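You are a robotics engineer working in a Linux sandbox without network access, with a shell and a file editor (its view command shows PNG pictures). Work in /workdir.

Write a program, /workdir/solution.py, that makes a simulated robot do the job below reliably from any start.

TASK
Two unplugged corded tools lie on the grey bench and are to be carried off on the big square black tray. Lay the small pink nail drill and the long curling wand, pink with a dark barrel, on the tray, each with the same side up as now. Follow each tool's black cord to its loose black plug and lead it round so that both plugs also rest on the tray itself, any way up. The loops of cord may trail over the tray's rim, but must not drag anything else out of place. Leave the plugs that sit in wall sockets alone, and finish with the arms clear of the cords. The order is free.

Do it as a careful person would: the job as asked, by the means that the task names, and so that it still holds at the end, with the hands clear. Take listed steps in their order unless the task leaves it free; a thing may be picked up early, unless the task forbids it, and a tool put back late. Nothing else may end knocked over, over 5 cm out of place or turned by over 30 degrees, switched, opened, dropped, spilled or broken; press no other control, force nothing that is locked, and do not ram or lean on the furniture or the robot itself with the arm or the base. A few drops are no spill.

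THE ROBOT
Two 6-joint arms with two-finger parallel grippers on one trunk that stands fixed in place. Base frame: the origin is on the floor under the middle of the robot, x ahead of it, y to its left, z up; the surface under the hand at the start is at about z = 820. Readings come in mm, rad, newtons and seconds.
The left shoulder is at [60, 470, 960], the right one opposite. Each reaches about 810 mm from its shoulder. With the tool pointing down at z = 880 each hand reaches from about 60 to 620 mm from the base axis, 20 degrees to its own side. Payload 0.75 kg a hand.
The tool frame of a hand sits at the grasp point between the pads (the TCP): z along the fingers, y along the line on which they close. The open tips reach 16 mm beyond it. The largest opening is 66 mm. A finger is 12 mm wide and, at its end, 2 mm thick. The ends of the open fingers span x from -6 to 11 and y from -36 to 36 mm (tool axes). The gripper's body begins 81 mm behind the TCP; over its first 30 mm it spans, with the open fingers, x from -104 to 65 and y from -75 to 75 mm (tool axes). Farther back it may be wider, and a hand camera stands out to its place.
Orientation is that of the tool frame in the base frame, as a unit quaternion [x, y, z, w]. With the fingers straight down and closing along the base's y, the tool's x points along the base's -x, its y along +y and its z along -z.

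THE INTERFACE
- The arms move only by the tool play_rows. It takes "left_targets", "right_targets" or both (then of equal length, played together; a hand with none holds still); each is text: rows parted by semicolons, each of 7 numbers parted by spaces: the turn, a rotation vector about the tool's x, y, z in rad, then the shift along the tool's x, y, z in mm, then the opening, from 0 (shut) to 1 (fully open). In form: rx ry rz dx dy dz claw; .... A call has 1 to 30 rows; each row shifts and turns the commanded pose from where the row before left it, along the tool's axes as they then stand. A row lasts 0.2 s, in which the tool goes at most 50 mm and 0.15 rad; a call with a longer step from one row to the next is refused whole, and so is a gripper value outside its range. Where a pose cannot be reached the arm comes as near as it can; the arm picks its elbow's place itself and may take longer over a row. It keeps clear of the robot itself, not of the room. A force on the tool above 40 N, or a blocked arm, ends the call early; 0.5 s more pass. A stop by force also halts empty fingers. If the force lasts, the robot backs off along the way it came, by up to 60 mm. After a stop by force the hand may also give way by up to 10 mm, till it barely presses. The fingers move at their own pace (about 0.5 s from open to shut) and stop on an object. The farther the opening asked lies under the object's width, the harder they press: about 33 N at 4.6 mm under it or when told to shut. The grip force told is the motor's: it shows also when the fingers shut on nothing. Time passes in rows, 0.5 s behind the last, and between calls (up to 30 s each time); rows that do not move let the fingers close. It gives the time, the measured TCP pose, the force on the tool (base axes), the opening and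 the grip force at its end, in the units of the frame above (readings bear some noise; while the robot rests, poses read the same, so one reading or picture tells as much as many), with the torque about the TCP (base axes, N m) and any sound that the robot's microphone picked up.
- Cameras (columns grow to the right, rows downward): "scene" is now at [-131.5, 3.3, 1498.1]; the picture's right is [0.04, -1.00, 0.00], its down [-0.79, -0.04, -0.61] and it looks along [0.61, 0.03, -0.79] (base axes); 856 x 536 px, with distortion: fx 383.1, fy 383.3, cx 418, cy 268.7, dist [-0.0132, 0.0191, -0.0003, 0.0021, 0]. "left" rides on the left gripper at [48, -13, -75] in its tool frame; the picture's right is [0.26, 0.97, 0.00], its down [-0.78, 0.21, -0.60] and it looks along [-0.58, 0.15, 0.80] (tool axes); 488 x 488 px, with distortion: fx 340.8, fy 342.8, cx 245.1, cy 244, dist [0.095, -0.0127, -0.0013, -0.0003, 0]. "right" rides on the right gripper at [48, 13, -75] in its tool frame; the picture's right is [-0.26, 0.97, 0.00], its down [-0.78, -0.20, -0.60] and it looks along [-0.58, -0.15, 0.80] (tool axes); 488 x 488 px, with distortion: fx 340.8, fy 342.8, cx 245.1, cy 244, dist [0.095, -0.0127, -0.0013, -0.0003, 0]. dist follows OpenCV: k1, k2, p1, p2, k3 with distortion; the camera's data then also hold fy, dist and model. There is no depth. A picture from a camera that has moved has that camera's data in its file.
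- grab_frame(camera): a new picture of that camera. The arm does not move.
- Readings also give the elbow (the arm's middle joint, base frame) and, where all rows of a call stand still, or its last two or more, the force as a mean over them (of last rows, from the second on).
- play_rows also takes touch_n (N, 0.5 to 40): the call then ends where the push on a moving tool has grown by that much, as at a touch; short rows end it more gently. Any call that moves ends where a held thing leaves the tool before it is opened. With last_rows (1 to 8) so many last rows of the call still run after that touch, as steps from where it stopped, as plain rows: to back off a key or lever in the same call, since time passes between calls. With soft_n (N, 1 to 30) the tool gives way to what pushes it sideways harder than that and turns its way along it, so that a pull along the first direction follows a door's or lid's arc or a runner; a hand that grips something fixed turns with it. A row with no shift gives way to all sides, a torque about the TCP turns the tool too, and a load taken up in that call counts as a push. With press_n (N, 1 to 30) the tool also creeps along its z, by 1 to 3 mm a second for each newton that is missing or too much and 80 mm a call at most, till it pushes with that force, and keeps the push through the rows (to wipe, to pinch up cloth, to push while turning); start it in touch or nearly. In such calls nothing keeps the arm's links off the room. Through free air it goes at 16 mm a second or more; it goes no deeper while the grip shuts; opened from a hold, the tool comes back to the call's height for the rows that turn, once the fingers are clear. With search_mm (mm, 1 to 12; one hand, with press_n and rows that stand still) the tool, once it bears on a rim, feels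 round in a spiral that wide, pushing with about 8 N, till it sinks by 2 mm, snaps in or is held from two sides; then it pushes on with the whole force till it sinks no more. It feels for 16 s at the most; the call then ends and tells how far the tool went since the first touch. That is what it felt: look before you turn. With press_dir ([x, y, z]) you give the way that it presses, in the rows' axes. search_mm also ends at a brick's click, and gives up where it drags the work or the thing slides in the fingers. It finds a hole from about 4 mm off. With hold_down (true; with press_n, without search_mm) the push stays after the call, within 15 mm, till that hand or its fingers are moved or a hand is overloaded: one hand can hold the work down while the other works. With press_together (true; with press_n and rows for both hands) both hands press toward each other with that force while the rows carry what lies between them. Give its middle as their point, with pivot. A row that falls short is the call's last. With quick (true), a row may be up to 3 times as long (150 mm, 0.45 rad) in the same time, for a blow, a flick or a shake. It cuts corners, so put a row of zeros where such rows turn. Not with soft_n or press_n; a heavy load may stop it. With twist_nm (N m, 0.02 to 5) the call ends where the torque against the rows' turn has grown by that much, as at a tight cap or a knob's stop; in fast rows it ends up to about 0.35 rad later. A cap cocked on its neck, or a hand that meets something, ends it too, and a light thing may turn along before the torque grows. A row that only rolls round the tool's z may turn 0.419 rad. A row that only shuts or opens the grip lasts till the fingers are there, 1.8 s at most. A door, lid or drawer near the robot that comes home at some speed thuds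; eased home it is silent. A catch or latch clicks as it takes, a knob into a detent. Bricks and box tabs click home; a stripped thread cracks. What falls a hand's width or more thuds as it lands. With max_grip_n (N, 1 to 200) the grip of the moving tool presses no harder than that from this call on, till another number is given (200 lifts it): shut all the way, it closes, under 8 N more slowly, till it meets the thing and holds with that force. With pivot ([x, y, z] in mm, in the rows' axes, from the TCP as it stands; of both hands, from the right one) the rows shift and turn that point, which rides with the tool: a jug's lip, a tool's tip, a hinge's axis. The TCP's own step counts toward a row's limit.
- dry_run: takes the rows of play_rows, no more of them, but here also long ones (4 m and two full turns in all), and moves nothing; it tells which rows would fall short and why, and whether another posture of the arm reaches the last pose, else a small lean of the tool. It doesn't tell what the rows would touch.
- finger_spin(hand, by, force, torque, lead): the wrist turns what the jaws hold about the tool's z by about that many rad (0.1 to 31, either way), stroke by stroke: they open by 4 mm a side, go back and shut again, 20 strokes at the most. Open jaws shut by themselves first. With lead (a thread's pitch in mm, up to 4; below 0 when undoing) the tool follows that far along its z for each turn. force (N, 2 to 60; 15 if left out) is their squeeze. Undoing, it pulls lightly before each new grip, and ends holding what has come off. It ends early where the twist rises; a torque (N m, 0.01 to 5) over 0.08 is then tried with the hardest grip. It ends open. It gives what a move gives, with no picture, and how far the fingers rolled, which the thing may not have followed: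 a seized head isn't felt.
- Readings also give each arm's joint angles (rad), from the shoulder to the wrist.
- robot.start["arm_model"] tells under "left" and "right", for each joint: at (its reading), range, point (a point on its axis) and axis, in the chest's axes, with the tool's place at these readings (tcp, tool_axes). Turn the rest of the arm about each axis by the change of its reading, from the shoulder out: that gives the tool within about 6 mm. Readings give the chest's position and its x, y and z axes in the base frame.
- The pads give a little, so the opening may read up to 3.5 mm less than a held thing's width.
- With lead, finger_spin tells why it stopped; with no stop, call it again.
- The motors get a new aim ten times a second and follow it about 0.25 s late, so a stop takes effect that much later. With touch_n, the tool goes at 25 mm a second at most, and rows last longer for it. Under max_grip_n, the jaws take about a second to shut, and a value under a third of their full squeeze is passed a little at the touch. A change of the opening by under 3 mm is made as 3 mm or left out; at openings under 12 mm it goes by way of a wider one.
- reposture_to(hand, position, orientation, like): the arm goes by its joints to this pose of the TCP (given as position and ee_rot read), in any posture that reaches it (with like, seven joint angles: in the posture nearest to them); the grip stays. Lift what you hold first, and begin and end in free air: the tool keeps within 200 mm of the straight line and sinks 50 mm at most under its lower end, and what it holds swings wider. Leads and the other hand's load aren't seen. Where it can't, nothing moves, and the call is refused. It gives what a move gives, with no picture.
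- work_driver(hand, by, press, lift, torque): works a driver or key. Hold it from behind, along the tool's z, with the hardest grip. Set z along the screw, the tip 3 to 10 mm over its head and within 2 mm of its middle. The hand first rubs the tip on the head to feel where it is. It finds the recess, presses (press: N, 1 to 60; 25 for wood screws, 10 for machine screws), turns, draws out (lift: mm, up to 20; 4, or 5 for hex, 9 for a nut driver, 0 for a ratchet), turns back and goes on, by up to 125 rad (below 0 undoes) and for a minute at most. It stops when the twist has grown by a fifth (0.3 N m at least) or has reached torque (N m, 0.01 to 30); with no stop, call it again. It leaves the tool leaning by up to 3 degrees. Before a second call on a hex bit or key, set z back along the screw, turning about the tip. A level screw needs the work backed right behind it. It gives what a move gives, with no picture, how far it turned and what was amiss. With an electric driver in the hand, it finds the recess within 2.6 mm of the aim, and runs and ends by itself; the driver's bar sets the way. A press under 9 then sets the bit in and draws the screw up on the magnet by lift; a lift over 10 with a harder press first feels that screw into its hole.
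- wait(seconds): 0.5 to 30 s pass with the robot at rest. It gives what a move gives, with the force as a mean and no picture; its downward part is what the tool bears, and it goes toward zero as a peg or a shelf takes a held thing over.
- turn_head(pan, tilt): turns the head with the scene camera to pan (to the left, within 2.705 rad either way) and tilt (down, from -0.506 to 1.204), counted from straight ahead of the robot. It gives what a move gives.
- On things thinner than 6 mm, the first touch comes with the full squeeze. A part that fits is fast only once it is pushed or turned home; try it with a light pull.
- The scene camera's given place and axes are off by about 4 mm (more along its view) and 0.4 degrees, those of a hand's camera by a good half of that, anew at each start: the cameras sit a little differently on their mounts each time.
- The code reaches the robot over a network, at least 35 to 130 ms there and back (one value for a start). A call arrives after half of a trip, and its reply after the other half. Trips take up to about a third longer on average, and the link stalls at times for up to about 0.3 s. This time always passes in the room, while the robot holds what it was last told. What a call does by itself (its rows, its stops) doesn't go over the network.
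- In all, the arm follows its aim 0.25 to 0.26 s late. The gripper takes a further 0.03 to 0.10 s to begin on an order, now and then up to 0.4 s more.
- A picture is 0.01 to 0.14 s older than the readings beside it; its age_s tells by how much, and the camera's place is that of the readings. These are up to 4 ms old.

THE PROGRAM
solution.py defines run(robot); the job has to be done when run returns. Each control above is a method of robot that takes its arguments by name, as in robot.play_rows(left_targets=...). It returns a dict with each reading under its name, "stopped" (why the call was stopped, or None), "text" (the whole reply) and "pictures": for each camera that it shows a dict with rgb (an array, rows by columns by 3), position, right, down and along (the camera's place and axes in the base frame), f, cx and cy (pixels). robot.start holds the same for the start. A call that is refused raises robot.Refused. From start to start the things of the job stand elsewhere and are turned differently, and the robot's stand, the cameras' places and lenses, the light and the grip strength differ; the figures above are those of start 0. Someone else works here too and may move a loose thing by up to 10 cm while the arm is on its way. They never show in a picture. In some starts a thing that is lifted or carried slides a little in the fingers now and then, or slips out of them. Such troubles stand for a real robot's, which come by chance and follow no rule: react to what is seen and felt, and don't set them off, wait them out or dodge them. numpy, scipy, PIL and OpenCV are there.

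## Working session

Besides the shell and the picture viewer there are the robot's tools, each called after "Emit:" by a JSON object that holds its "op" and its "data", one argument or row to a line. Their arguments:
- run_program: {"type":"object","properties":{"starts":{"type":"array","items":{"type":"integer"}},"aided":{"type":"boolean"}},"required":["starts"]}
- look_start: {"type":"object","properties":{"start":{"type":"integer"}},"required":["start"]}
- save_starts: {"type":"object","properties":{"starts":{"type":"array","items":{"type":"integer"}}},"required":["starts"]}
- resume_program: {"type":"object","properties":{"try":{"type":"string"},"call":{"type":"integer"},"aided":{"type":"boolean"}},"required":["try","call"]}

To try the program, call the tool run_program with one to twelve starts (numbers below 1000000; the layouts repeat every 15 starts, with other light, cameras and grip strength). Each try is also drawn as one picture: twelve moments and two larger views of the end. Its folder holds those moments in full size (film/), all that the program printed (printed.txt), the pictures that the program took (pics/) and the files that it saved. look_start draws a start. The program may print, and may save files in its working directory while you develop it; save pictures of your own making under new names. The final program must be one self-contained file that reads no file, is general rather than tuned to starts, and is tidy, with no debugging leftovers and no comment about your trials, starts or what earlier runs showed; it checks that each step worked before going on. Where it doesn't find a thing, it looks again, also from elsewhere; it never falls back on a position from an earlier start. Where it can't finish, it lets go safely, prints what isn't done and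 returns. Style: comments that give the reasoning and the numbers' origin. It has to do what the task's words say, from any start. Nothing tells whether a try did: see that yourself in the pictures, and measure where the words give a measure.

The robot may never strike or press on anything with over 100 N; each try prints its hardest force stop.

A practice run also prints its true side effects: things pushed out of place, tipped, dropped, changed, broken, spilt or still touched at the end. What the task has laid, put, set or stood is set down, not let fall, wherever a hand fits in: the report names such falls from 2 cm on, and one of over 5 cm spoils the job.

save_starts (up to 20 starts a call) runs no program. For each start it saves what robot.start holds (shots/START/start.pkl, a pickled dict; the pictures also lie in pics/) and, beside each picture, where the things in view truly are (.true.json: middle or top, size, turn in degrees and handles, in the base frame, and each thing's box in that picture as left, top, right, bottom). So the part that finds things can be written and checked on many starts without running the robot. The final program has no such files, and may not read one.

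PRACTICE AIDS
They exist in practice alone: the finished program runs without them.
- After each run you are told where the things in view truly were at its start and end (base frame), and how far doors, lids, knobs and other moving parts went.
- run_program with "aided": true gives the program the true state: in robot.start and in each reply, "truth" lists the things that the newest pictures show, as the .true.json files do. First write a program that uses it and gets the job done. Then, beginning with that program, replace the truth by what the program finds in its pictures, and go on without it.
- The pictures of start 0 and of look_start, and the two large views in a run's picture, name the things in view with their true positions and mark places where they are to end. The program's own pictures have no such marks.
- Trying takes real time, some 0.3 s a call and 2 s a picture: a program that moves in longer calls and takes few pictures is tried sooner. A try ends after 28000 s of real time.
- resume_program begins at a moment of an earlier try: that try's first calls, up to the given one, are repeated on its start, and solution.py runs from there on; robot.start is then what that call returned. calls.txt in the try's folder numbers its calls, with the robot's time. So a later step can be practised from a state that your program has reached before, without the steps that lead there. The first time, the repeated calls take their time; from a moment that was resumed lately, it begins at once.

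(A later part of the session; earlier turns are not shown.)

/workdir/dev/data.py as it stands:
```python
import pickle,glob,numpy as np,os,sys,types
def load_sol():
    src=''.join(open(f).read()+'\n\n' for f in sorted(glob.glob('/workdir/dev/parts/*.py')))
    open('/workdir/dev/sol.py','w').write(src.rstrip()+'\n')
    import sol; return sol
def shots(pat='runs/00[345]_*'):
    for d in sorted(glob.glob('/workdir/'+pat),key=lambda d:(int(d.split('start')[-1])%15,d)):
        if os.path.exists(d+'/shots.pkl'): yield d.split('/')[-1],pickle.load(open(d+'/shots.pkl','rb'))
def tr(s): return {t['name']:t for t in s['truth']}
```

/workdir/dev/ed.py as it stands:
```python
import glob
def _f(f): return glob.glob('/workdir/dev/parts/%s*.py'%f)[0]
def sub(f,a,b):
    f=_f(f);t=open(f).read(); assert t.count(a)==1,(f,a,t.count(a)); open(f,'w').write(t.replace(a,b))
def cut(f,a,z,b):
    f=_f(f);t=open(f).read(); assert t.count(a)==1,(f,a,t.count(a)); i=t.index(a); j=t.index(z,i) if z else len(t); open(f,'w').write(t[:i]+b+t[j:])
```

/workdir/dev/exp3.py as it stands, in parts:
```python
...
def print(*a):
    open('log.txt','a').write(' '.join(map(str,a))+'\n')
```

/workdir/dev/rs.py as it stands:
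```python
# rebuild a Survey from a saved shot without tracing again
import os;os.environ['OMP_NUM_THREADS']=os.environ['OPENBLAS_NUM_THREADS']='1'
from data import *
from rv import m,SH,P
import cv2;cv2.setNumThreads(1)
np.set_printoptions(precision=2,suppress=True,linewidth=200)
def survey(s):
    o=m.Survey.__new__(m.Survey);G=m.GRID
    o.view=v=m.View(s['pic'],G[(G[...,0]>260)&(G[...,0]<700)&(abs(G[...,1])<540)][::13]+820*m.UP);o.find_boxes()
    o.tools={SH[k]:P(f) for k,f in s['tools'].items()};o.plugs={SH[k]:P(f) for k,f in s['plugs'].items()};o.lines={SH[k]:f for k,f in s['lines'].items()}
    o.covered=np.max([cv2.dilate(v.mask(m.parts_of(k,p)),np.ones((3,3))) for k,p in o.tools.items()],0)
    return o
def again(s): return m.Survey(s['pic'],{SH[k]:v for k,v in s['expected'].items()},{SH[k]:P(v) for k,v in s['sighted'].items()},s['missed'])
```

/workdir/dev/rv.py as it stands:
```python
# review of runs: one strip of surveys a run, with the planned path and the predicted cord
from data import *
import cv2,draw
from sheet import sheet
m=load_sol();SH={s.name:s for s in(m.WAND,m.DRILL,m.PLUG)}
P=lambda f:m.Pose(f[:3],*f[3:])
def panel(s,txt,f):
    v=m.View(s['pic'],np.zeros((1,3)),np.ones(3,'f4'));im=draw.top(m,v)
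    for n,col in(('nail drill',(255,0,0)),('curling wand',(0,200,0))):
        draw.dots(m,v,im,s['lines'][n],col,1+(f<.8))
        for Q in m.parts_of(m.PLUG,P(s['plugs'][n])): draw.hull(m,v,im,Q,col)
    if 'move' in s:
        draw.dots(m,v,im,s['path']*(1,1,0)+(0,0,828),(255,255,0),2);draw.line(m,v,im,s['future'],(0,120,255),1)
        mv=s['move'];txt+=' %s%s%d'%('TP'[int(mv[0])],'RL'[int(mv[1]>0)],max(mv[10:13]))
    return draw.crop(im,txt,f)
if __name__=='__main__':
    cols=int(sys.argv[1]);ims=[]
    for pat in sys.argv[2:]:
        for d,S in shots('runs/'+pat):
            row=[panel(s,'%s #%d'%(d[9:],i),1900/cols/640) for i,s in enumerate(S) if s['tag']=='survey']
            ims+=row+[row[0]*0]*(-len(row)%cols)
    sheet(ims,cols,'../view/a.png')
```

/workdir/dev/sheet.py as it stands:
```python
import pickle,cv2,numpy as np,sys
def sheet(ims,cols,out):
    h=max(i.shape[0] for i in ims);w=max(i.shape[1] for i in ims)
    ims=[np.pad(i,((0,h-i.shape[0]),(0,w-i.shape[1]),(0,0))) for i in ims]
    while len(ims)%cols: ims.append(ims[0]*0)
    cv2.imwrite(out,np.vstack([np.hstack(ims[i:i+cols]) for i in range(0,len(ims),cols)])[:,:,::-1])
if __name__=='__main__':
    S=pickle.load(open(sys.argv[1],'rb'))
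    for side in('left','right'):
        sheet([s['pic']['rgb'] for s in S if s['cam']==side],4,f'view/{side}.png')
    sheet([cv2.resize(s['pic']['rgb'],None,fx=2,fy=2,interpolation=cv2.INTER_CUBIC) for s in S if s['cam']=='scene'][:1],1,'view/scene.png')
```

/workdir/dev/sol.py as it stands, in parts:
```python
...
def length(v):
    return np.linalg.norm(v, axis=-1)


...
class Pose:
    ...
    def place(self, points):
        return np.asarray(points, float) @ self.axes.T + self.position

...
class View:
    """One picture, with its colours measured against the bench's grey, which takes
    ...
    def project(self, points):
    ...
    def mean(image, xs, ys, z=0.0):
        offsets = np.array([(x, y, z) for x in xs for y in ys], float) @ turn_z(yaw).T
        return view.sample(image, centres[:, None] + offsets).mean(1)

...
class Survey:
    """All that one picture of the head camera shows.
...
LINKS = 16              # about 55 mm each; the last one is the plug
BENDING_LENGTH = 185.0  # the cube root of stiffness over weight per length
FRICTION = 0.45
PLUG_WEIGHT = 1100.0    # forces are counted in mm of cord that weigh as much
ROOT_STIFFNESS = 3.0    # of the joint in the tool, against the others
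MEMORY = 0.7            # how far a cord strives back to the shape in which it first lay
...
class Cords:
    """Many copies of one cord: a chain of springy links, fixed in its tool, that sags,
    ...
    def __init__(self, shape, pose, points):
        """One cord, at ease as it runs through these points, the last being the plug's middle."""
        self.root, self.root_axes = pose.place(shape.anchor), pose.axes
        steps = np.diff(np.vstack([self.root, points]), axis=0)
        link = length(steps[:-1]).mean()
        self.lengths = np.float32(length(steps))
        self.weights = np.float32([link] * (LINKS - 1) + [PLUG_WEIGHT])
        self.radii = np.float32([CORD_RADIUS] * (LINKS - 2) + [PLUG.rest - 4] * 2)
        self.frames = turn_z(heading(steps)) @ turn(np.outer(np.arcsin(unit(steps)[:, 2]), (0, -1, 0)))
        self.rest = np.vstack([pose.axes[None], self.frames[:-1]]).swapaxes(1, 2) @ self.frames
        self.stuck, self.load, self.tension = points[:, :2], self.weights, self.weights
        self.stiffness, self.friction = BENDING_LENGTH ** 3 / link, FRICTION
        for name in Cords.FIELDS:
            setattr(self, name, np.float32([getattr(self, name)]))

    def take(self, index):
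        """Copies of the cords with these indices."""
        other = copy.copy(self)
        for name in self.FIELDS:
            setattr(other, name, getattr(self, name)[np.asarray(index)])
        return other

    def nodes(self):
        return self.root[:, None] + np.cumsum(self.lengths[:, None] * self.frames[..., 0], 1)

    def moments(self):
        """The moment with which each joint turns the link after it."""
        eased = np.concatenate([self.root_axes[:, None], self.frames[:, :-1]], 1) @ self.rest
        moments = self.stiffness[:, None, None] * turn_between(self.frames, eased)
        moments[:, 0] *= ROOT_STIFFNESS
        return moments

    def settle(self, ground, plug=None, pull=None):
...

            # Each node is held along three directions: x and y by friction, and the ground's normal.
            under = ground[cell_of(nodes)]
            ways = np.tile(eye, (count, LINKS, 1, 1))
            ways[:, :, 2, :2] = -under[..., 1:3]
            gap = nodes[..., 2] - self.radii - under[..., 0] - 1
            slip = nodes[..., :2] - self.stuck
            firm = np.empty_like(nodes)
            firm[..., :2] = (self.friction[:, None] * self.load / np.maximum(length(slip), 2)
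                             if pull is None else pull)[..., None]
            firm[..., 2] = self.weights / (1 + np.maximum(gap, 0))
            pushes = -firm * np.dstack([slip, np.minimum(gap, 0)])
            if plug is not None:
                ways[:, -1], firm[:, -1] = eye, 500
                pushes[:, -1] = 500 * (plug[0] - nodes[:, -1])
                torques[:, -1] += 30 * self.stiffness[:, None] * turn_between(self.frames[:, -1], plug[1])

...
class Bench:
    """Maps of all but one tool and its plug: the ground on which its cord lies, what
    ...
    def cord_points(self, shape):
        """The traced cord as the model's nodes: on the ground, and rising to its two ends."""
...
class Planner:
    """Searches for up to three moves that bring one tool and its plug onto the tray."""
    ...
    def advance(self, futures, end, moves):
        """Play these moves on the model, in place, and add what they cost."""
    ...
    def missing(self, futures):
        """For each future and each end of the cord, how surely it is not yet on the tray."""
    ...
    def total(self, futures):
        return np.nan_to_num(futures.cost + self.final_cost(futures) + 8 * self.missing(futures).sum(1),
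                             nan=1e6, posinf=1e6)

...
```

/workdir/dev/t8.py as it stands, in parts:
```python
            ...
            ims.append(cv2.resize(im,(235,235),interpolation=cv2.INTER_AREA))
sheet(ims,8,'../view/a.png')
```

View /workdir/view/a.png

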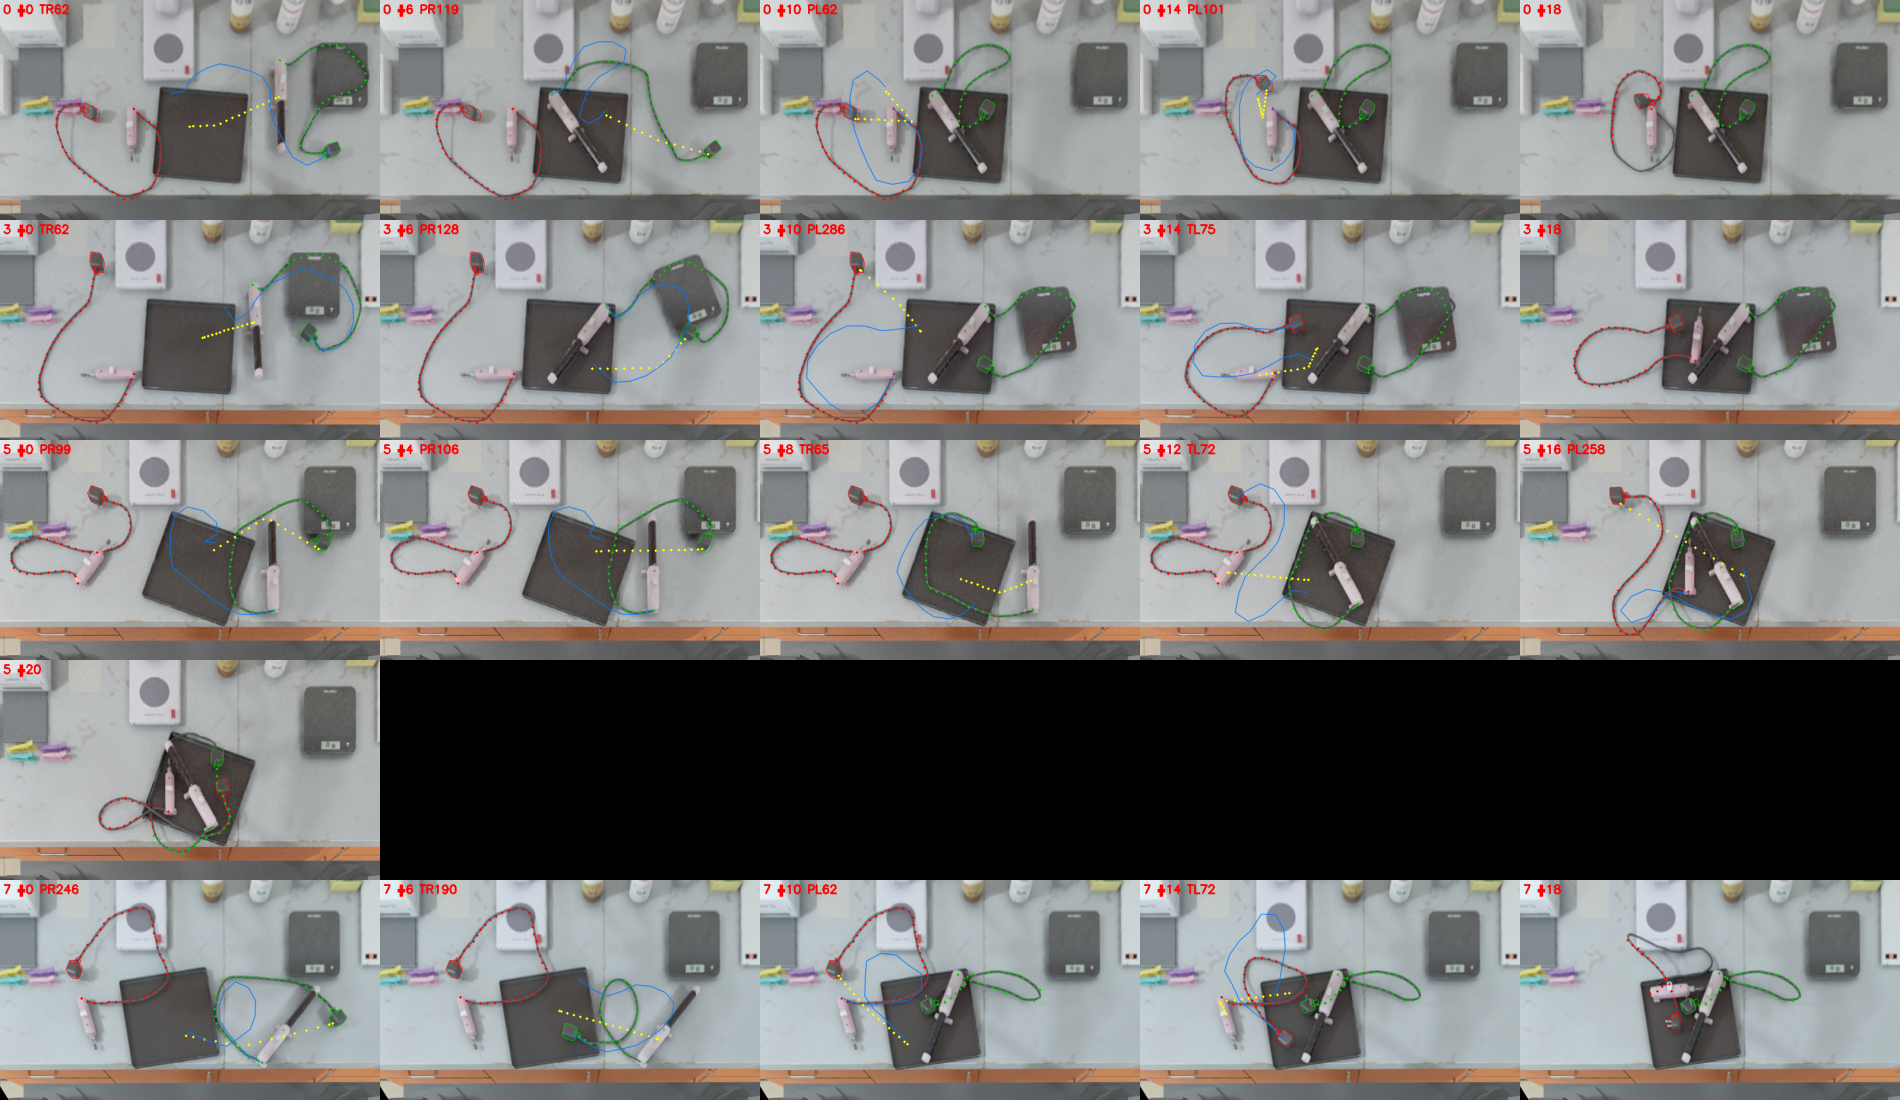

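```bash
cd /workdir/dev && cat > why.py <<'E'
import sys,linecache,collections,numpy as np
def why(m,P,plan,least=.3):
    """cost of a plan by source line"""
    acc=collections.OrderedDict()
    def val(fr):
        L=fr.f_locals
        if fr.f_code.co_name=='advance': return float(L['futures'].cost[0])
        return float(np.ravel(L['cost'])[0]) if 'cost' in L else 0.
    def tracer(fr,ev,arg):
        if fr.f_code.co_name not in('advance','hand_cost','goal_cost','final_cost','resting_cost','release_cost'): return None
        st=[val(fr),fr.f_lineno]
        def local(fr,ev,arg):
            v=val(fr) if ev=='line' or fr.f_code.co_name=='advance' else float(np.ravel(arg)[0])
            src=linecache.getline(fr.f_code.co_filename,st[1]).strip()
            if np.isfinite(v):
                if v!=st[0] and '_cost(' not in src:
                    k=(step,fr.f_code.co_name[:4]+':'+(src.split('=',1)[-1].strip()[:34] if ev=='line' else 'rest'));acc[k]=acc.get(k,0)+v-st[0]
                st[0]=v
            st[1]=fr.f_lineno;return local
        return local
    f=P.now.take([0]);sys.settrace(tracer)
    for step,mv in enumerate(plan): P.advance(f,int(mv[0]),mv[None])
    step=9;t=P.total(f);sys.settrace(None)
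    return '%.1f miss %s '%(t[0],P.missing(f)[0])+'; '.join('%d %s=%.1f'%(k[0],k[1],v) for k,v in acc.items() if abs(v)>least)
E
cat > t9.py <<'E'
# model against truth at each release
from rs import *
from multiprocessing import Pool
def job(a):
    d,S=a;V=[s for s in S if s['tag']=='survey'];first={};out=[]
    for s,n in zip(V,V[1:]):
        if 'move' not in s: continue
        sh=SH[s['tool']];Pl=m.Planner(survey(s),sh,first,np.random.default_rng(0));mv=s['move'];e=int(mv[0])
        i,j=[k for k,x in enumerate(S) if x is s or x is n]
        if not any(x['cam']=='scene' for x in S[i+1:j]): continue
        f=Pl.now.take([0]);rec=[];st=m.Cords.settle
        def spy(self,*a,**k): st(self,*a,**k);rec.append((self.moments()[0],self.nodes()[0],self.root_axes[0],self.frames[0],self.tension[0]))
        m.Cords.settle=spy;Pl.advance(f,e,mv[None]);m.Cords.settle=st
        M,N,R,F,T=rec[30];A,B=tr(s),tr(n);tn,pn=sh.name,sh.name+' plug'
        if not all(k in X for k in(tn,pn) for X in(A,B)): continue
        dy=B[tn]['yaw']-A[tn]['yaw']-(0 if e else np.degrees(mv[9]-s['tools'][tn][3]))
        ref=mv[7:9] if e else np.array(A[pn]['centre'][:2]);en=(M**2).sum()/2/f.stiffness[0]
        out.append((sh.name[0]+'TP'[e],'%s#%d root %s tilt %d yaw %d | end %s E %d moved %d/%d tilt %d'%(d[2]+d[9:],i,(rec[-1][0][0]@R/1e3).round().astype(int),B[tn]['tilt'],(dy+180)%360-180,(M[-1]@F[-1]/1e3).round().astype(int),en/1e3,np.linalg.norm(f.places[0,1,:2]-(mv[7:9] if e else Pl.now.places[0,1,:2])),np.linalg.norm(B[pn]['centre'][:2]-ref),B[pn]['tilt'])))
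    return out
if __name__=='__main__':
    for k,t in sorted(sum(Pool(2).map(job,[x for p in sys.argv[1:] for x in shots('runs/'+p)],1),[])): print(k,t)
E
python t9.py '008*' 006_start9 007_start1 | tr -s ' '
```

```text
cP 69#0 root [ 2 0 -1] tilt 0 yaw 0 | end [ -1 -1 -24] E 11 moved 2/3 tilt 1
cP 69#10 root [ 9 6 50] tilt 0 yaw 0 | end [ 4 -1 19] E 41 moved 3/3 tilt 11
cP 71#10 root [11 2 17] tilt 0 yaw 0 | end [ 17 24 -24] E 117 moved 31/143 tilt 52
cP 71#20 root [ 4 -1 -1] tilt 0 yaw -1 | end [ 6 21 -8] E 86 moved 18/47 tilt 8
cP 71#24 root [-3 -1 -7] tilt 0 yaw 0 | end [ 6 -5 -7] E 30 moved 35/7 tilt 7
cP 80#6 root [ -3 -3 -21] tilt 0 yaw -1 | end [-2 7 -6] E 35 moved 4/10 tilt 0
cP 81#14 root [ 0 -2 17] tilt 0 yaw 0 | end [ 10 4 -25] E 79 moved 10/93 tilt 2
cP 81#24 root [ -4 -2 -12] tilt 0 yaw 2 | end [ 4 5 -29] E 36 moved 31/6 tilt 7
cP 81#6 root [-3 -2 15] tilt 0 yaw 0 | end [ 11 12 -13] E 95 moved 19/124 tilt 53
cP 82#21 root [ 4 -1 -7] tilt 1 yaw 0 | end [ 9 -7 -2] E 12 moved 10/6 tilt 37
cP 83#6 root [ 8 0 -27] tilt 0 yaw 0 | end [ 0 0 -25] E 28 moved 2/34 tilt 20
cP 84#6 root [ 4 1 11] tilt 0 yaw 0 | end [18 10 27] E 46 moved 7/6 tilt 25
cP 85#4 root [ 2 1 -26] tilt 0 yaw 0 | end [ -6 -6 -20] E 31 moved 9/7 tilt 13
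cP 86#9 root [-5 10 93] tilt 0 yaw -1 | end [-4 5 60] E 158 moved 12/29 tilt 8
cP 87#0 root [ 1 2 11] tilt 0 yaw 0 | end [ 8 11 -51] E 69 moved 2/8 tilt 9
cT 69#14 root [ 10 2 -31] tilt 0 yaw 0 | end [ 0 -1 -4] E 21 moved 0/11 tilt 45
cT 69#6 root [ 9 1 -35] tilt 0 yaw 12 | end [ 0 0 -3] E 16 moved 0/17 tilt 1
cT 71#0 root [ 6 -4 -4] tilt 0 yaw 0 | end [0 1 1] E 4 moved 0/8 tilt 6
cT 71#16 root [ 7 3 21] tilt 0 yaw -3 | end [ 0 -1 16] E 17 moved 17/77 tilt 19
cT 71#6 root [-18 0 -56] tilt 0 yaw 3 | end [0 1 4] E 37 moved 0/2 tilt 7
cT 80#0 root [-7 -2 46] tilt 0 yaw 0 | end [ 0 0 13] E 33 moved 2/2 tilt 0
cT 81#0 root [ -4 0 -40] tilt 0 yaw 3 | end [0 1 3] E 38 moved 0/2 tilt 13
cT 81#18 root [-8 0 6] tilt 0 yaw -3 | end [0 2 0] E 2 moved 10/20 tilt 1
cT 82#13 root [-30 -19 18] tilt 1 yaw 0 | end [0 3 2] E 36 moved 3/85 tilt 45
cT 83#0 root [-10 -4 -41] tilt 0 yaw 5 | end [0 0 0] E 29 moved 0/3 tilt 15
cT 84#0 root [ 1 5 70] tilt 0 yaw 0 | end [ 0 -2 -2] E 54 moved 0/1 tilt 23
cT 85#8 root [ 9 -3 -18] tilt 0 yaw 3 | end [0 3 0] E 5 moved 0/0 tilt 13
cT 86#0 root [-4 -3 87] tilt 0 yaw -3 | end [ 0 2 -5] E 125 moved 1/2 tilt 4
cT 87#6 root [-69 1 -83] tilt 3 yaw 11 | end [ 0 -1 -1] E 82 moved 0/120 tilt 172
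nP 69#20 root [ 2 -3 15] tilt 0 yaw 0 | end [-17 3 55] E 47 moved 13/21 tilt 61
nP 71#28 root [ 2 1 25] tilt 0 yaw 0 | end [ 3 -3 38] E 38 moved 9/27 tilt 7
nP 80#10 root [ 2 -2 -7] tilt 0 yaw 0 | end [-1 -9 8] E 6 moved 3/5 tilt 30
nP 80#14 root [ 1 -2 1] tilt 0 yaw 0 | end [11 -4 33] E 50 moved 4/39 tilt 30
nP 81#32 root [ -2 0 -17] tilt 23 yaw -6 | end [ 1 -4 17] E 5 moved 2/2 tilt 4
nP 82#6 root [ 3 1 -20] tilt 0 yaw 0 | end [ 12 2 -14] E 15 moved 2/11 tilt 13
nP 83#10 root [ 2 -1 8] tilt 0 yaw 0 | end [-4 -9 17] E 13 moved 2/11 tilt 6
nP 84#14 root [ 2 -1 20] tilt 0 yaw 0 | end [ 1 -4 -28] E 32 moved 1/10 tilt 8
nP 85#16 root [ 7 -2 -8] tilt 1 yaw 1 | end [12 23 9] E 19 moved 3/6 tilt 4
nP 86#17 root [2 0 7] tilt 0 yaw 0 | end [-1 0 12] E 31 moved 2/6 tilt 12
nP 87#10 root [ 1 -1 5] tilt 0 yaw 0 | end [3 0 3] E 21 moved 2/4 tilt 3
nT 69#24 root [-22 16 17] tilt 16 yaw 0 | end [ 0 -2 5] E 24 moved 0/34 tilt 23
nT 71#32 root [-46 15 -46] tilt 0 yaw 9 | end [ 0 -4 6] E 70 moved 0/4 tilt 7
nT 81#28 root [ 3 -3 -40] tilt 5 yaw 0 | end [ 0 -1 -11] E 50 moved 15/42 tilt 9
nT 82#0 root [ 5 0 10] tilt 0 yaw 0 | end [ 0 -2 1] E 12 moved 0/0 tilt 4
nT 83#14 root [ -3 -2 -98] tilt 0 yaw 9 | end [ 0 -5 -1] E 128 moved 0/1 tilt 6
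nT 84#10 root [ 5 1 47] tilt 0 yaw 0 | end [ 0 -1 0] E 20 moved 0/0 tilt 5
nT 84#18 root [ 13 -1 -43] tilt 2 yaw 1 | end [ 0 -2 0] E 27 moved 0/2 tilt 8
nT 85#12 root [-17 -2 4] tilt 1 yaw 2 | end [0 1 2] E 5 moved 0/2 tilt 2
nT 86#13 root [-11 1 -28] tilt 0 yaw 1 | end [ 0 -1 -1] E 24 moved 0/1 tilt 1
nT 87#14 root [ 3 1 30] tilt 5 yaw -17 | end [0 0 5] E 21 moved 0/63 tilt 90
```

```bash
cd /workdir/dev && python - <<'E'
from ed import *
sub('60','BENDING_LENGTH ** 3 / link, FRICTION','BENDING_LENGTH ** 3 / link, [FRICTION] * (LINKS - 2) + [PLUG_FRICTION] * 2')
sub('60','self.friction[:, None] * self.load','self.friction * self.load')
sub('60','FRICTION = 0.45\n','FRICTION = 0.45\nPLUG_FRICTION = 0.45    # a plug tumbles over its pins sooner than it would slide\n')
E
cat > t10.py <<'E'
from rs import *
from multiprocessing import Pool
VAR=[(.45,.7),(.3,.7),(.2,.7),(.12,.7),(.2,1.),(.2,.3)]
def job(a):
    d,S=a;V=[s for s in S if s['tag']=='survey'];first={};out=[]
    for s,n in zip(V,V[1:]):
        if 'move' not in s: continue
        sh=SH[s['tool']];sv=survey(s);mv=s['move'];e=int(mv[0]);i,j=[k for k,x in enumerate(S) if x is s or x is n];row=[]
        A,B=tr(s),tr(n);pn=sh.name+' plug'
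        for m.PLUG_FRICTION,m.MEMORY in VAR:
            Pl=m.Planner(sv,sh,first,np.random.default_rng(0))
            if not any(x['cam']=='scene' for x in S[i+1:j]) or pn not in A or pn not in B: break
            f=Pl.advance(Pl.now.take([0]),e,mv[None]);true=B[pn]['centre'][:2]-(mv[7:9] if e else np.array(A[pn]['centre'][:2]));mod=f.places[0,1,:2]-(mv[7:9] if e else Pl.now.places[0,1,:2])
            row.append((m.length(true),m.length(mod),m.length(true-mod)))
        if row: out.append(row)
    return out
R=np.array(sum(Pool(2).map(job,[x for p in sys.argv[1:] for x in shots('runs/'+p)],1),[]));R=R[np.argsort(-R[:,0,0])]
print(' '*22,*['%3d'%x for x in R[:32,0,0]])
for k,v in enumerate(VAR): print('%-11s %.1f %.2f '%(v,R[:,k,2].mean(),np.corrcoef(np.sqrt(R[:,k,:2].T))[0,1]),*['%3d'%x for x in R[:32,k,1]],'| %.0f'%R[32:,k,1].mean())
E
python t10.py '008*' 006_start9 007_start1; python rv.py 6 '008_start[14]'
```

```text
                       143 124 120  93  85  77  63  47  42  39  34  34  29  27  21  20  17  11  11  11  10  10   8   8   7   7   6   6   6   6   6   5
(0.45, 0.7) 22.1 0.48   31  19   0  10   3  17   0  18  15   4   0   2  12   9  13  10   0   0   2   2   4   1   2   0  35   9  10   7  31   3   2   3 | 1
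(0.3, 0.7)  20.1 0.61   55  42   0  24  22  43   4  30  29  14   1   2  27  21  13  15   1   1   2   2   6   1   2   0  42   9  10   7  41   4   2   3 | 2
(0.2, 0.7)  20.4 0.65   73  64   0  41  62  65  29  34  55  38   7   6  48  35  12  33  14  10   4   2  18   1   4   0  50   9  10  12  51   4   2   3 | 6
(0.12, 0.7) 30.2 0.71  108 105  22  67 125  96  68  96 130  73  37  15  69  50   9  74  48  31   9   1  41   4  17   6  58  11  10  41  64   4   5   4 | 13
(0.2, 1.0)  23.3 0.71   73  73  21  53  61 121  49  32  55  32   5   6  39  35  16  55  17  18   4   3   8   1   4   0  65   9  17   9  53   4   2   3 | 7
(0.2, 0.3)  21.5 0.56   69  51   1  27  64  43   6  31  55  47   9   5  48  35   6  75  10  41   4   1  37   1   4   0  19   6   4  60  37   3   3   3 | 6
```

View /workdir/view/a.png

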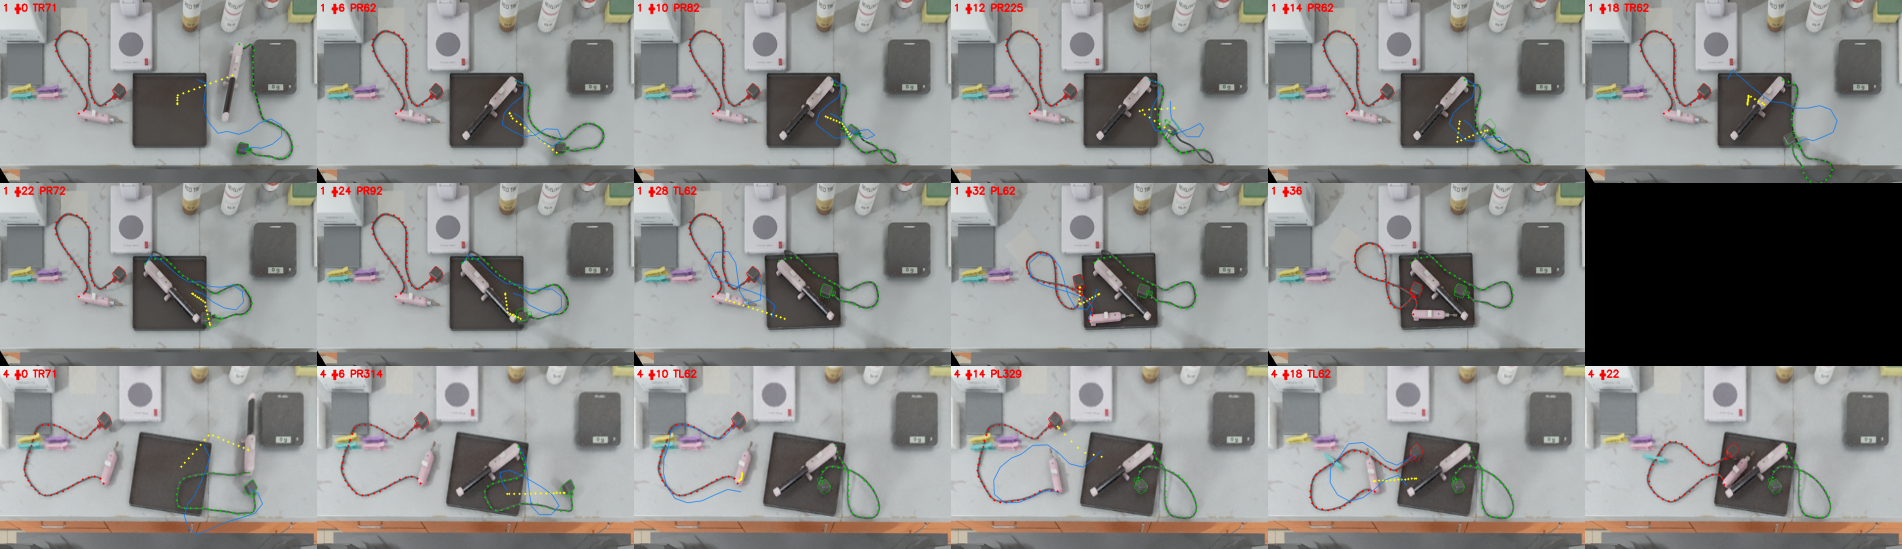

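```bash
cd /workdir/dev && cat > t11.py <<'E'
from rs import *
from sheet import sheet
from multiprocessing import Pool
def job(a):
    d,s=a;sv=m.Survey(s['pic']);v=sv.view;B=m.Bench(sv,m.WAND);pts=B.cord_points(m.WAND);k=4
    c=v.project(sv.scale.position).astype(int)-(60,42);im=(255*(s['pic']['rgb']/255)**.6).astype('u1')[c[1]:c[1]+100,c[0]:c[0]+120]
    im=cv2.resize(im,None,fx=k,fy=k,interpolation=cv2.INTER_CUBIC)
    for Q,col in((sv.lines[m.WAND],(0,200,0)),(pts,(255,0,0))):
        for p in (v.project(Q)-c+.5)*k: cv2.circle(im,tuple(map(int,p)),2,col,-1)
    cv2.polylines(im,[((v.project(sv.scale.place([(x*110,y*85,0) for x,y in((1,1),(1,-1),(-1,-1),(-1,1))]))-c+.5)*k).astype('i4')],True,(0,0,255),1)
    cv2.putText(im,d,(4,16),0,.55,(255,0,0),2);return im
J=[(d,S[0]) for p in('008_start[305]','005_start3','005_start1[0134]') for d,S in shots('runs/'+p)]
sheet(Pool(2).map(job,J),4,'../view/a.png')
E
python t11.py; python - <<'E'
import sys;sys.path.insert(0,'/workdir/dev')
from rs import *
from sheet import sheet
ims=[]
for d,S in shots('runs/00[4578]_start*[49]'):
  if int(d[9:])%15!=4: continue
  for s in S:
    if s['cam']!='left': continue
    v=m.View(s['pic'],np.zeros((1,3)),np.ones(3,'f4'));r=s['pic']['rgb'].astype(int);t=(r[...,1]-r[...,0]>35)&(r[...,2]-r[...,0]>25)
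    if t.sum()<300: continue
    y,x=np.nonzero(t);h=int(max(np.ptp(x),np.ptp(y))*.7);im=cv2.getRectSubPix(s['pic']['rgb'],(2*h,2*h),(x.mean(),y.mean()));ims.append((t.sum(),cv2.resize(im,(310,310),interpolation=cv2.INTER_CUBIC)))
print([i[0] for i in ims]);ims.sort(key=lambda i:-i[0]);sheet([i[1] for i in ims[:3]+ims[-3:]],6,'/workdir/view/b.png')
E
```

```text
[np.int64(1212), np.int64(1910), np.int64(745), np.int64(957), np.int64(2002), np.int64(1259), np.int64(850), np.int64(1166), np.int64(1021), np.int64(958), np.int64(1203)]
```

```bash
cd /workdir/dev && wc -l parts/*.py && cat parts/00_head.py parts/10_things.py parts/20_view.py
```

```text
   98 parts/00_head.py
   66 parts/10_things.py
  134 parts/20_view.py
  100 parts/30_find.py
  155 parts/40_cords.py
  111 parts/50_survey.py
   80 parts/55_close.py
  127 parts/60_model.py
   50 parts/65_reach.py
  106 parts/70_bench.py
  292 parts/75_plan.py
   93 parts/80_arm.py
  222 parts/90_job.py
   30 parts/99_dev.py
 1664 total
"""Lay a nail drill, a curling wand and their two plugs on the black tray.

The program works in rounds. It parks the arms, surveys the bench with the head
camera and traces each cord from its tool to its plug. It then tries out many ways
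of carrying the next thing on a model of the cord, and takes the one that drags
nothing and leaves the loop on the bench. The hand camera guides each grasp. The
next survey checks the result, and whatever is not on the tray is taken again.

Units are mm, rad and N; places are in the base frame.
"""
import contextlib
import copy
from types import SimpleNamespace

import cv2
import numpy as np
from scipy import ndimage
from scipy.spatial.transform import Rotation

UP = np.array([0.0, 0.0, 1.0])
BENCH_Z = 820.0                 # given with the task
TRAY_HALF = 150.0               # the tray is 300 mm square,
TRAY_INNER = 145.0              # with a rim about 5 mm thick
TRAY_FLOOR = BENCH_Z + 4.0
TRAY_RIM = BENCH_Z + 14.0
CORD_RADIUS = 3.5


# ---------------------------------------------------------------- geometry

def wrap(angle):
    return (angle + np.pi) % (2 * np.pi) - np.pi


def length(v):
    return np.linalg.norm(v, axis=-1)


def unit(v):
    return v / np.maximum(length(v), 1e-9)[..., None]


def heading(v):
    return np.arctan2(v[..., 1], v[..., 0])


def along(angle):
    """The level unit vector(s) with this heading."""
    return np.stack([np.cos(angle), np.sin(angle), np.zeros_like(angle)], -1)


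def turn(vector):
    """Rotation matrices for rotation vectors of any leading shape."""
    vector = np.asarray(vector, float)
    return Rotation.from_rotvec(vector.reshape(-1, 3)).as_matrix().reshape(vector.shape + (3,))


def turn_z(angle):
    return turn(np.multiply.outer(angle, UP))


def resample(line, count):
    """So many points, evenly spaced along a polyline."""
    run = np.r_[0, np.cumsum(length(np.diff(line, axis=0)))]
    at = np.linspace(0, run[-1], count)
    return np.stack([np.interp(at, run, column) for column in line.T], -1)


def ramp(value, zero, one):
    """A soft threshold: 0 at `zero`, 1 at `one`."""
    return np.clip((value - zero) / (one - zero), 0.0, 1.0)


def rounded_box(low, high, radius):
    """Points whose convex hull is a box with rounded edges."""
    low, high = np.add(low, radius), np.subtract(high, radius)
    grid = np.stack(np.meshgrid(*[[-1, -0.45, -0.01, 0.01, 0.45, 1]] * 3), -1).reshape(-1, 3)
    normals = unit(grid[np.abs(grid).max(1) == 1])
    return np.where(normals > 0, high, low) + radius * normals


def climb(score, start, steps, halvings=4):
    """Pattern search for the maximum of `score`; returns (value, parameters)."""
    best, steps = np.array(start, float), np.array(steps, float)
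    value = score(best)
    for _ in range(halvings):
        for _ in range(12):
            before = value
            for move in np.diag(steps)[steps > 0]:
                for trial in (best + move, best - move):
                    result = score(trial)
                    if result > value:
                        value, best = result, trial
                        break
            if value == before:
                break
        steps /= 2
    return value, best
# ---------------------------------------------------------------- the things

class Shape:
    """A thing's measures. Its frame sits in the middle of the part that is gripped,
    with x pointing away from the cord and z up."""

    def __init__(self, name, size, rounding, rest, anchor, outline, grasp, widths):
        self.name = name
        self.size = np.array(size, float)
        self.body = rounded_box(-self.size / 2, self.size / 2, rounding)
        self.rest = rest                            # the frame's height over its support
        self.anchor = np.array([anchor, 0.0, 0.0])  # where the cord begins
        self.discs = np.array(outline, float)       # the footprint as discs: x, y, radius
        self.grasp = np.array(grasp, float)         # the TCP's place
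        self.widths = widths                        # what a sound grip on it may read


# Measured on the things. The fingers keep off the rocker switches, which sit on top
# near the middle of both bodies, and take the tools near their centres of mass.
DRILL = Shape("nail drill", (130, 28, 28), 10, 14, -65,
              [(-52, 0, 21), (-26, 0, 15), (0, 0, 15), (26, 0, 15), (52, 0, 15),
               (74, 0, 9), (92, 0, 6), (110, 0, 6)], (-14, 0, 8), (22, 38))
WAND = Shape("curling wand", (140, 34, 34), 10, 25, -70,
             [(-57, -11, 13), (-57, 11, 13), (-30, 0, 18), (0, 0, 18), (30, 0, 18), (55, 0, 18),
              (70, -22, 10), (70, 22, 10), (85, 0, 13), (110, 0, 13), (135, 0, 13),
              (162, 0, 13), (190, 0, 13), (217, 0, 15)], (38, 0, 2), (28, 44))
PLUG = Shape("plug", (39, 35, 25), 5, 30, -36, [(0, 0, 26), (-28, 0, 8)], (0, 0, -1), (20, 54))
CORD_LENGTH = {DRILL: 870.0, WAND: 770.0}   # from the tool's rear end to the plug's sleeve

WAND_BARREL = rounded_box((66, -12.5, -12.5), (220, 12.5, 12.5), 11)
WAND_TIP = rounded_box((212, -12.5, -12.5), (230, 12.5, 12.5), 8)
PLUG_SLEEVE = rounded_box((-37, -5.5, -5.5), (-15, 5.5, 5.5), 4)
TRAY_SIZE = (2 * TRAY_HALF, 2 * TRAY_HALF, TRAY_RIM - BENCH_Z)
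SCALE_SIZE = (220, 170, 18)
MIXER_SIZE = (270, 170, 20)     # its foot; the column stands at the far end


class Pose:
    """A place, a heading of the x axis, a roll about that axis, and its dip."""

    def __init__(self, position, yaw, roll=0.0, dip=0.0):
        self.position, self.yaw, self.roll, self.dip = np.array(position, float), float(yaw), roll, dip
        (cy, cr, cd), (sy, sr, sd) = np.cos([yaw, roll, dip]), np.sin([yaw, roll, dip])
        self.axes = (np.array([[cy * cd, -sy, cy * sd], [sy * cd, cy, sy * sd], [-sd, 0, cd]])
                     @ np.array([[1, 0, 0], [0, cr, -sr], [0, sr, cr]]))

    def place(self, points):
        return np.asarray(points, float) @ self.axes.T + self.position

    def local(self, points):
        return (points - self.position) @ self.axes


def standing_box(size):
    return rounded_box((-size[0] / 2, -size[1] / 2, 0), (size[0] / 2, size[1] / 2, size[2]), 4)


def outside(pose, size, points):
    """How far the points lie outside a box's footprint; negative inside."""
    return (np.abs(pose.local(points)[..., :2]) - np.array(size[:2]) / 2).max(-1)


def parts_of(shape, pose):
    """A thing's convex parts, for its silhouette."""
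    extras = {DRILL: [], WAND: [WAND_BARREL, WAND_TIP], PLUG: [PLUG_SLEEVE]}[shape]
    return [pose.place(part) for part in [shape.body] + extras]
# ---------------------------------------------------------------- pictures

CELL = 2.0      # of the bench map: a little under one pixel of the head camera
MAP_X = np.arange(40.0, 920.0, CELL)
MAP_Y = np.arange(-800.0, 800.0, CELL)
GRID = np.stack(np.meshgrid(MAP_X, MAP_Y, [0.0], indexing="ij"), -1)[:, :, 0]


def cell_of(points):
    i = np.clip(((points[..., 0] - MAP_X[0]) / CELL + 0.5).astype(int), 0, len(MAP_X) - 1)
    j = np.clip(((points[..., 1] - MAP_Y[0]) / CELL + 0.5).astype(int), 0, len(MAP_Y) - 1)
    return i, j


def marked(points):
    mask = np.zeros(GRID.shape[:2], bool)
    mask[cell_of(points)] = True
    return mask


def blur(image, sigma):
    return cv2.GaussianBlur(image.astype(np.float32), (0, 0), sigma)


def distance_to(mask):
    """For each map cell, the distance in mm to the nearest cell of the mask."""
    return cv2.distanceTransform((~mask).astype(np.uint8), cv2.DIST_L2, 5).clip(0, 1e4) * CELL


def grown(mask, radius):
    return distance_to(mask) <= radius


def opened(mask, radius):
    """The parts of a map mask into which a disc of this radius fits."""
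    return grown(distance_to(~mask) > radius, radius)


class View:
    """One picture, with its colours measured against the bench's grey, which takes
    out the light and the camera's colour cast."""

    def __init__(self, picture, bench_points, grey=None):
        self.lens = picture
        self.eye = np.array(picture["position"], float)
        self.axes = np.stack([picture["right"], picture["down"], picture["along"]], 1)
        rgb = picture["rgb"].astype(np.float32)
        self.shape = rgb.shape[:2]
        self.grey = self.bench_grey(rgb, bench_points, grey)
        rgb /= self.grey
        self.light = rgb.mean(2)
        self.red = blur(rgb[..., 0] - rgb[..., 1], 0.7)
        self.blue = blur(rgb[..., 2] - rgb[..., 1], 0.7)
        # Against the bench's 1.0, black plastic reads 0.2 to 0.45 and shadows from 0.55.
        self.dark = ramp(self.light, 0.6, 0.43)
        # Red over green is 0.15 on the wand, 0.28 on the drill and under 0.07 on stains.
        # Orange and brown lack blue; purple has too much of it.
        self.pink = (ramp(self.red, 0.05, 0.11) * ramp(self.light, 0.45, 0.7)
                     * ramp(self.blue, -0.09, -0.04) * ramp(self.blue - 0.5 * self.red, 0.05, 0.0))
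        # Yellow, teal and purple, which neither a tool nor the bench has.
        self.gaudy = ramp(np.maximum(np.abs(self.blue), -self.red), 0.15, 0.25)

    def bench_grey(self, rgb, points, known):
        """The median colour at places of bare bench; the known one if too few are in view."""
        u, v = np.round(self.project(points)).astype(int).T
        seen = (u >= 0) & (v >= 0) & (u < self.shape[1]) & (v < self.shape[0])
        colours = rgb[v[seen], u[seen]]
        if known is None and len(colours) < 200:
            colours = rgb.reshape(-1, 3)
        level = np.percentile(colours[:, 1], 80) if known is None else known[1]
        colours = colours[colours[:, 1] > 0.6 * level]
        if len(colours) < 200 and known is not None:
            return known
        green = np.median(colours[:, 1])
        return (green * np.median(colours / colours[:, 1:2], 0)).astype(np.float32)

    def project(self, points):
        q = (points - self.eye) @ self.axes
        depth = np.maximum(q[..., 2], 5.0)
        x, y = q[..., 0] / depth, q[..., 1] / depth
        k1, k2, p1, p2, k3 = self.lens.get("dist", np.zeros(5))
        r2 = np.minimum(x * x + y * y, 3.0)     # the lens model holds only inside the picture
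        gain = 1 + r2 * (k1 + r2 * (k2 + r2 * k3))
        u = x * gain + 2 * p1 * x * y + p2 * (r2 + 2 * x * x)
        v = y * gain + 2 * p2 * x * y + p1 * (r2 + 2 * y * y)
        return np.stack([self.lens["f"] * u + self.lens["cx"],
                         self.lens.get("fy", self.lens["f"]) * v + self.lens["cy"]], -1)

    def steepness(self):
        """For each pixel, the sine of the angle at which it looks down."""
        v, u = np.indices(self.shape)
        rays = np.dstack([u - self.lens["cx"], v - self.lens["cy"], np.full(self.shape, self.lens["f"])])
        return -unit(rays) @ self.axes[2]

    def at_height(self, points, z):
        """The points moved along their lines of sight to the height z."""
        ray = points - self.eye
        return self.eye + ray * ((z - self.eye[2]) / ray[..., 2])[..., None]

    def sample(self, image, points):
        """The image's values at a two-dimensional array of points."""
        return cv2.remap(image.astype(np.float32), self.project(points).astype(np.float32), None,
                         cv2.INTER_LINEAR)

    def from_above(self, image, z):
        """The image as a bench map, true for what lies at the height z."""
        return self.sample(image, GRID + z * UP)

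    def cover(self, parts):
        """(window, share of each of its pixels) that these convex parts cover."""
        hulls = [cv2.convexHull(self.project(p).clip(-2e3, 3e3).astype(np.float32))[:, 0]
                 for p in parts]
        corners, limit = np.vstack(hulls), np.array(self.shape[::-1])
        low = np.clip(np.floor(corners.min(0)) - 1, 0, limit - 1).astype(int)
        high = np.clip(np.ceil(corners.max(0)) + 2, low + 1, limit).astype(int)
        width, height = high - low
        fine = 6 if width * height < 4000 else 3
        canvas = np.zeros((height * fine, width * fine), np.uint8)
        for hull in hulls:
            fixed_point = (((hull - low + 0.5) * fine - 0.5) * 16).astype(np.int32)
            cv2.fillConvexPoly(canvas, fixed_point, 255, shift=4)
        share = cv2.resize(canvas, (width, height), interpolation=cv2.INTER_AREA) / np.float32(255)
        return (slice(low[1], high[1]), slice(low[0], high[0])), share

    def mask(self, parts):
        image = np.zeros(self.shape, np.float32)
        window, share = self.cover(parts)
        image[window] = share
        return image

    def overlap(self, vote, parts):
        """The sum of the pixels' votes, for or against, inside the parts' silhouette."""
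        window, share = self.cover(parts)
        return float((vote[window] * share).sum())
```

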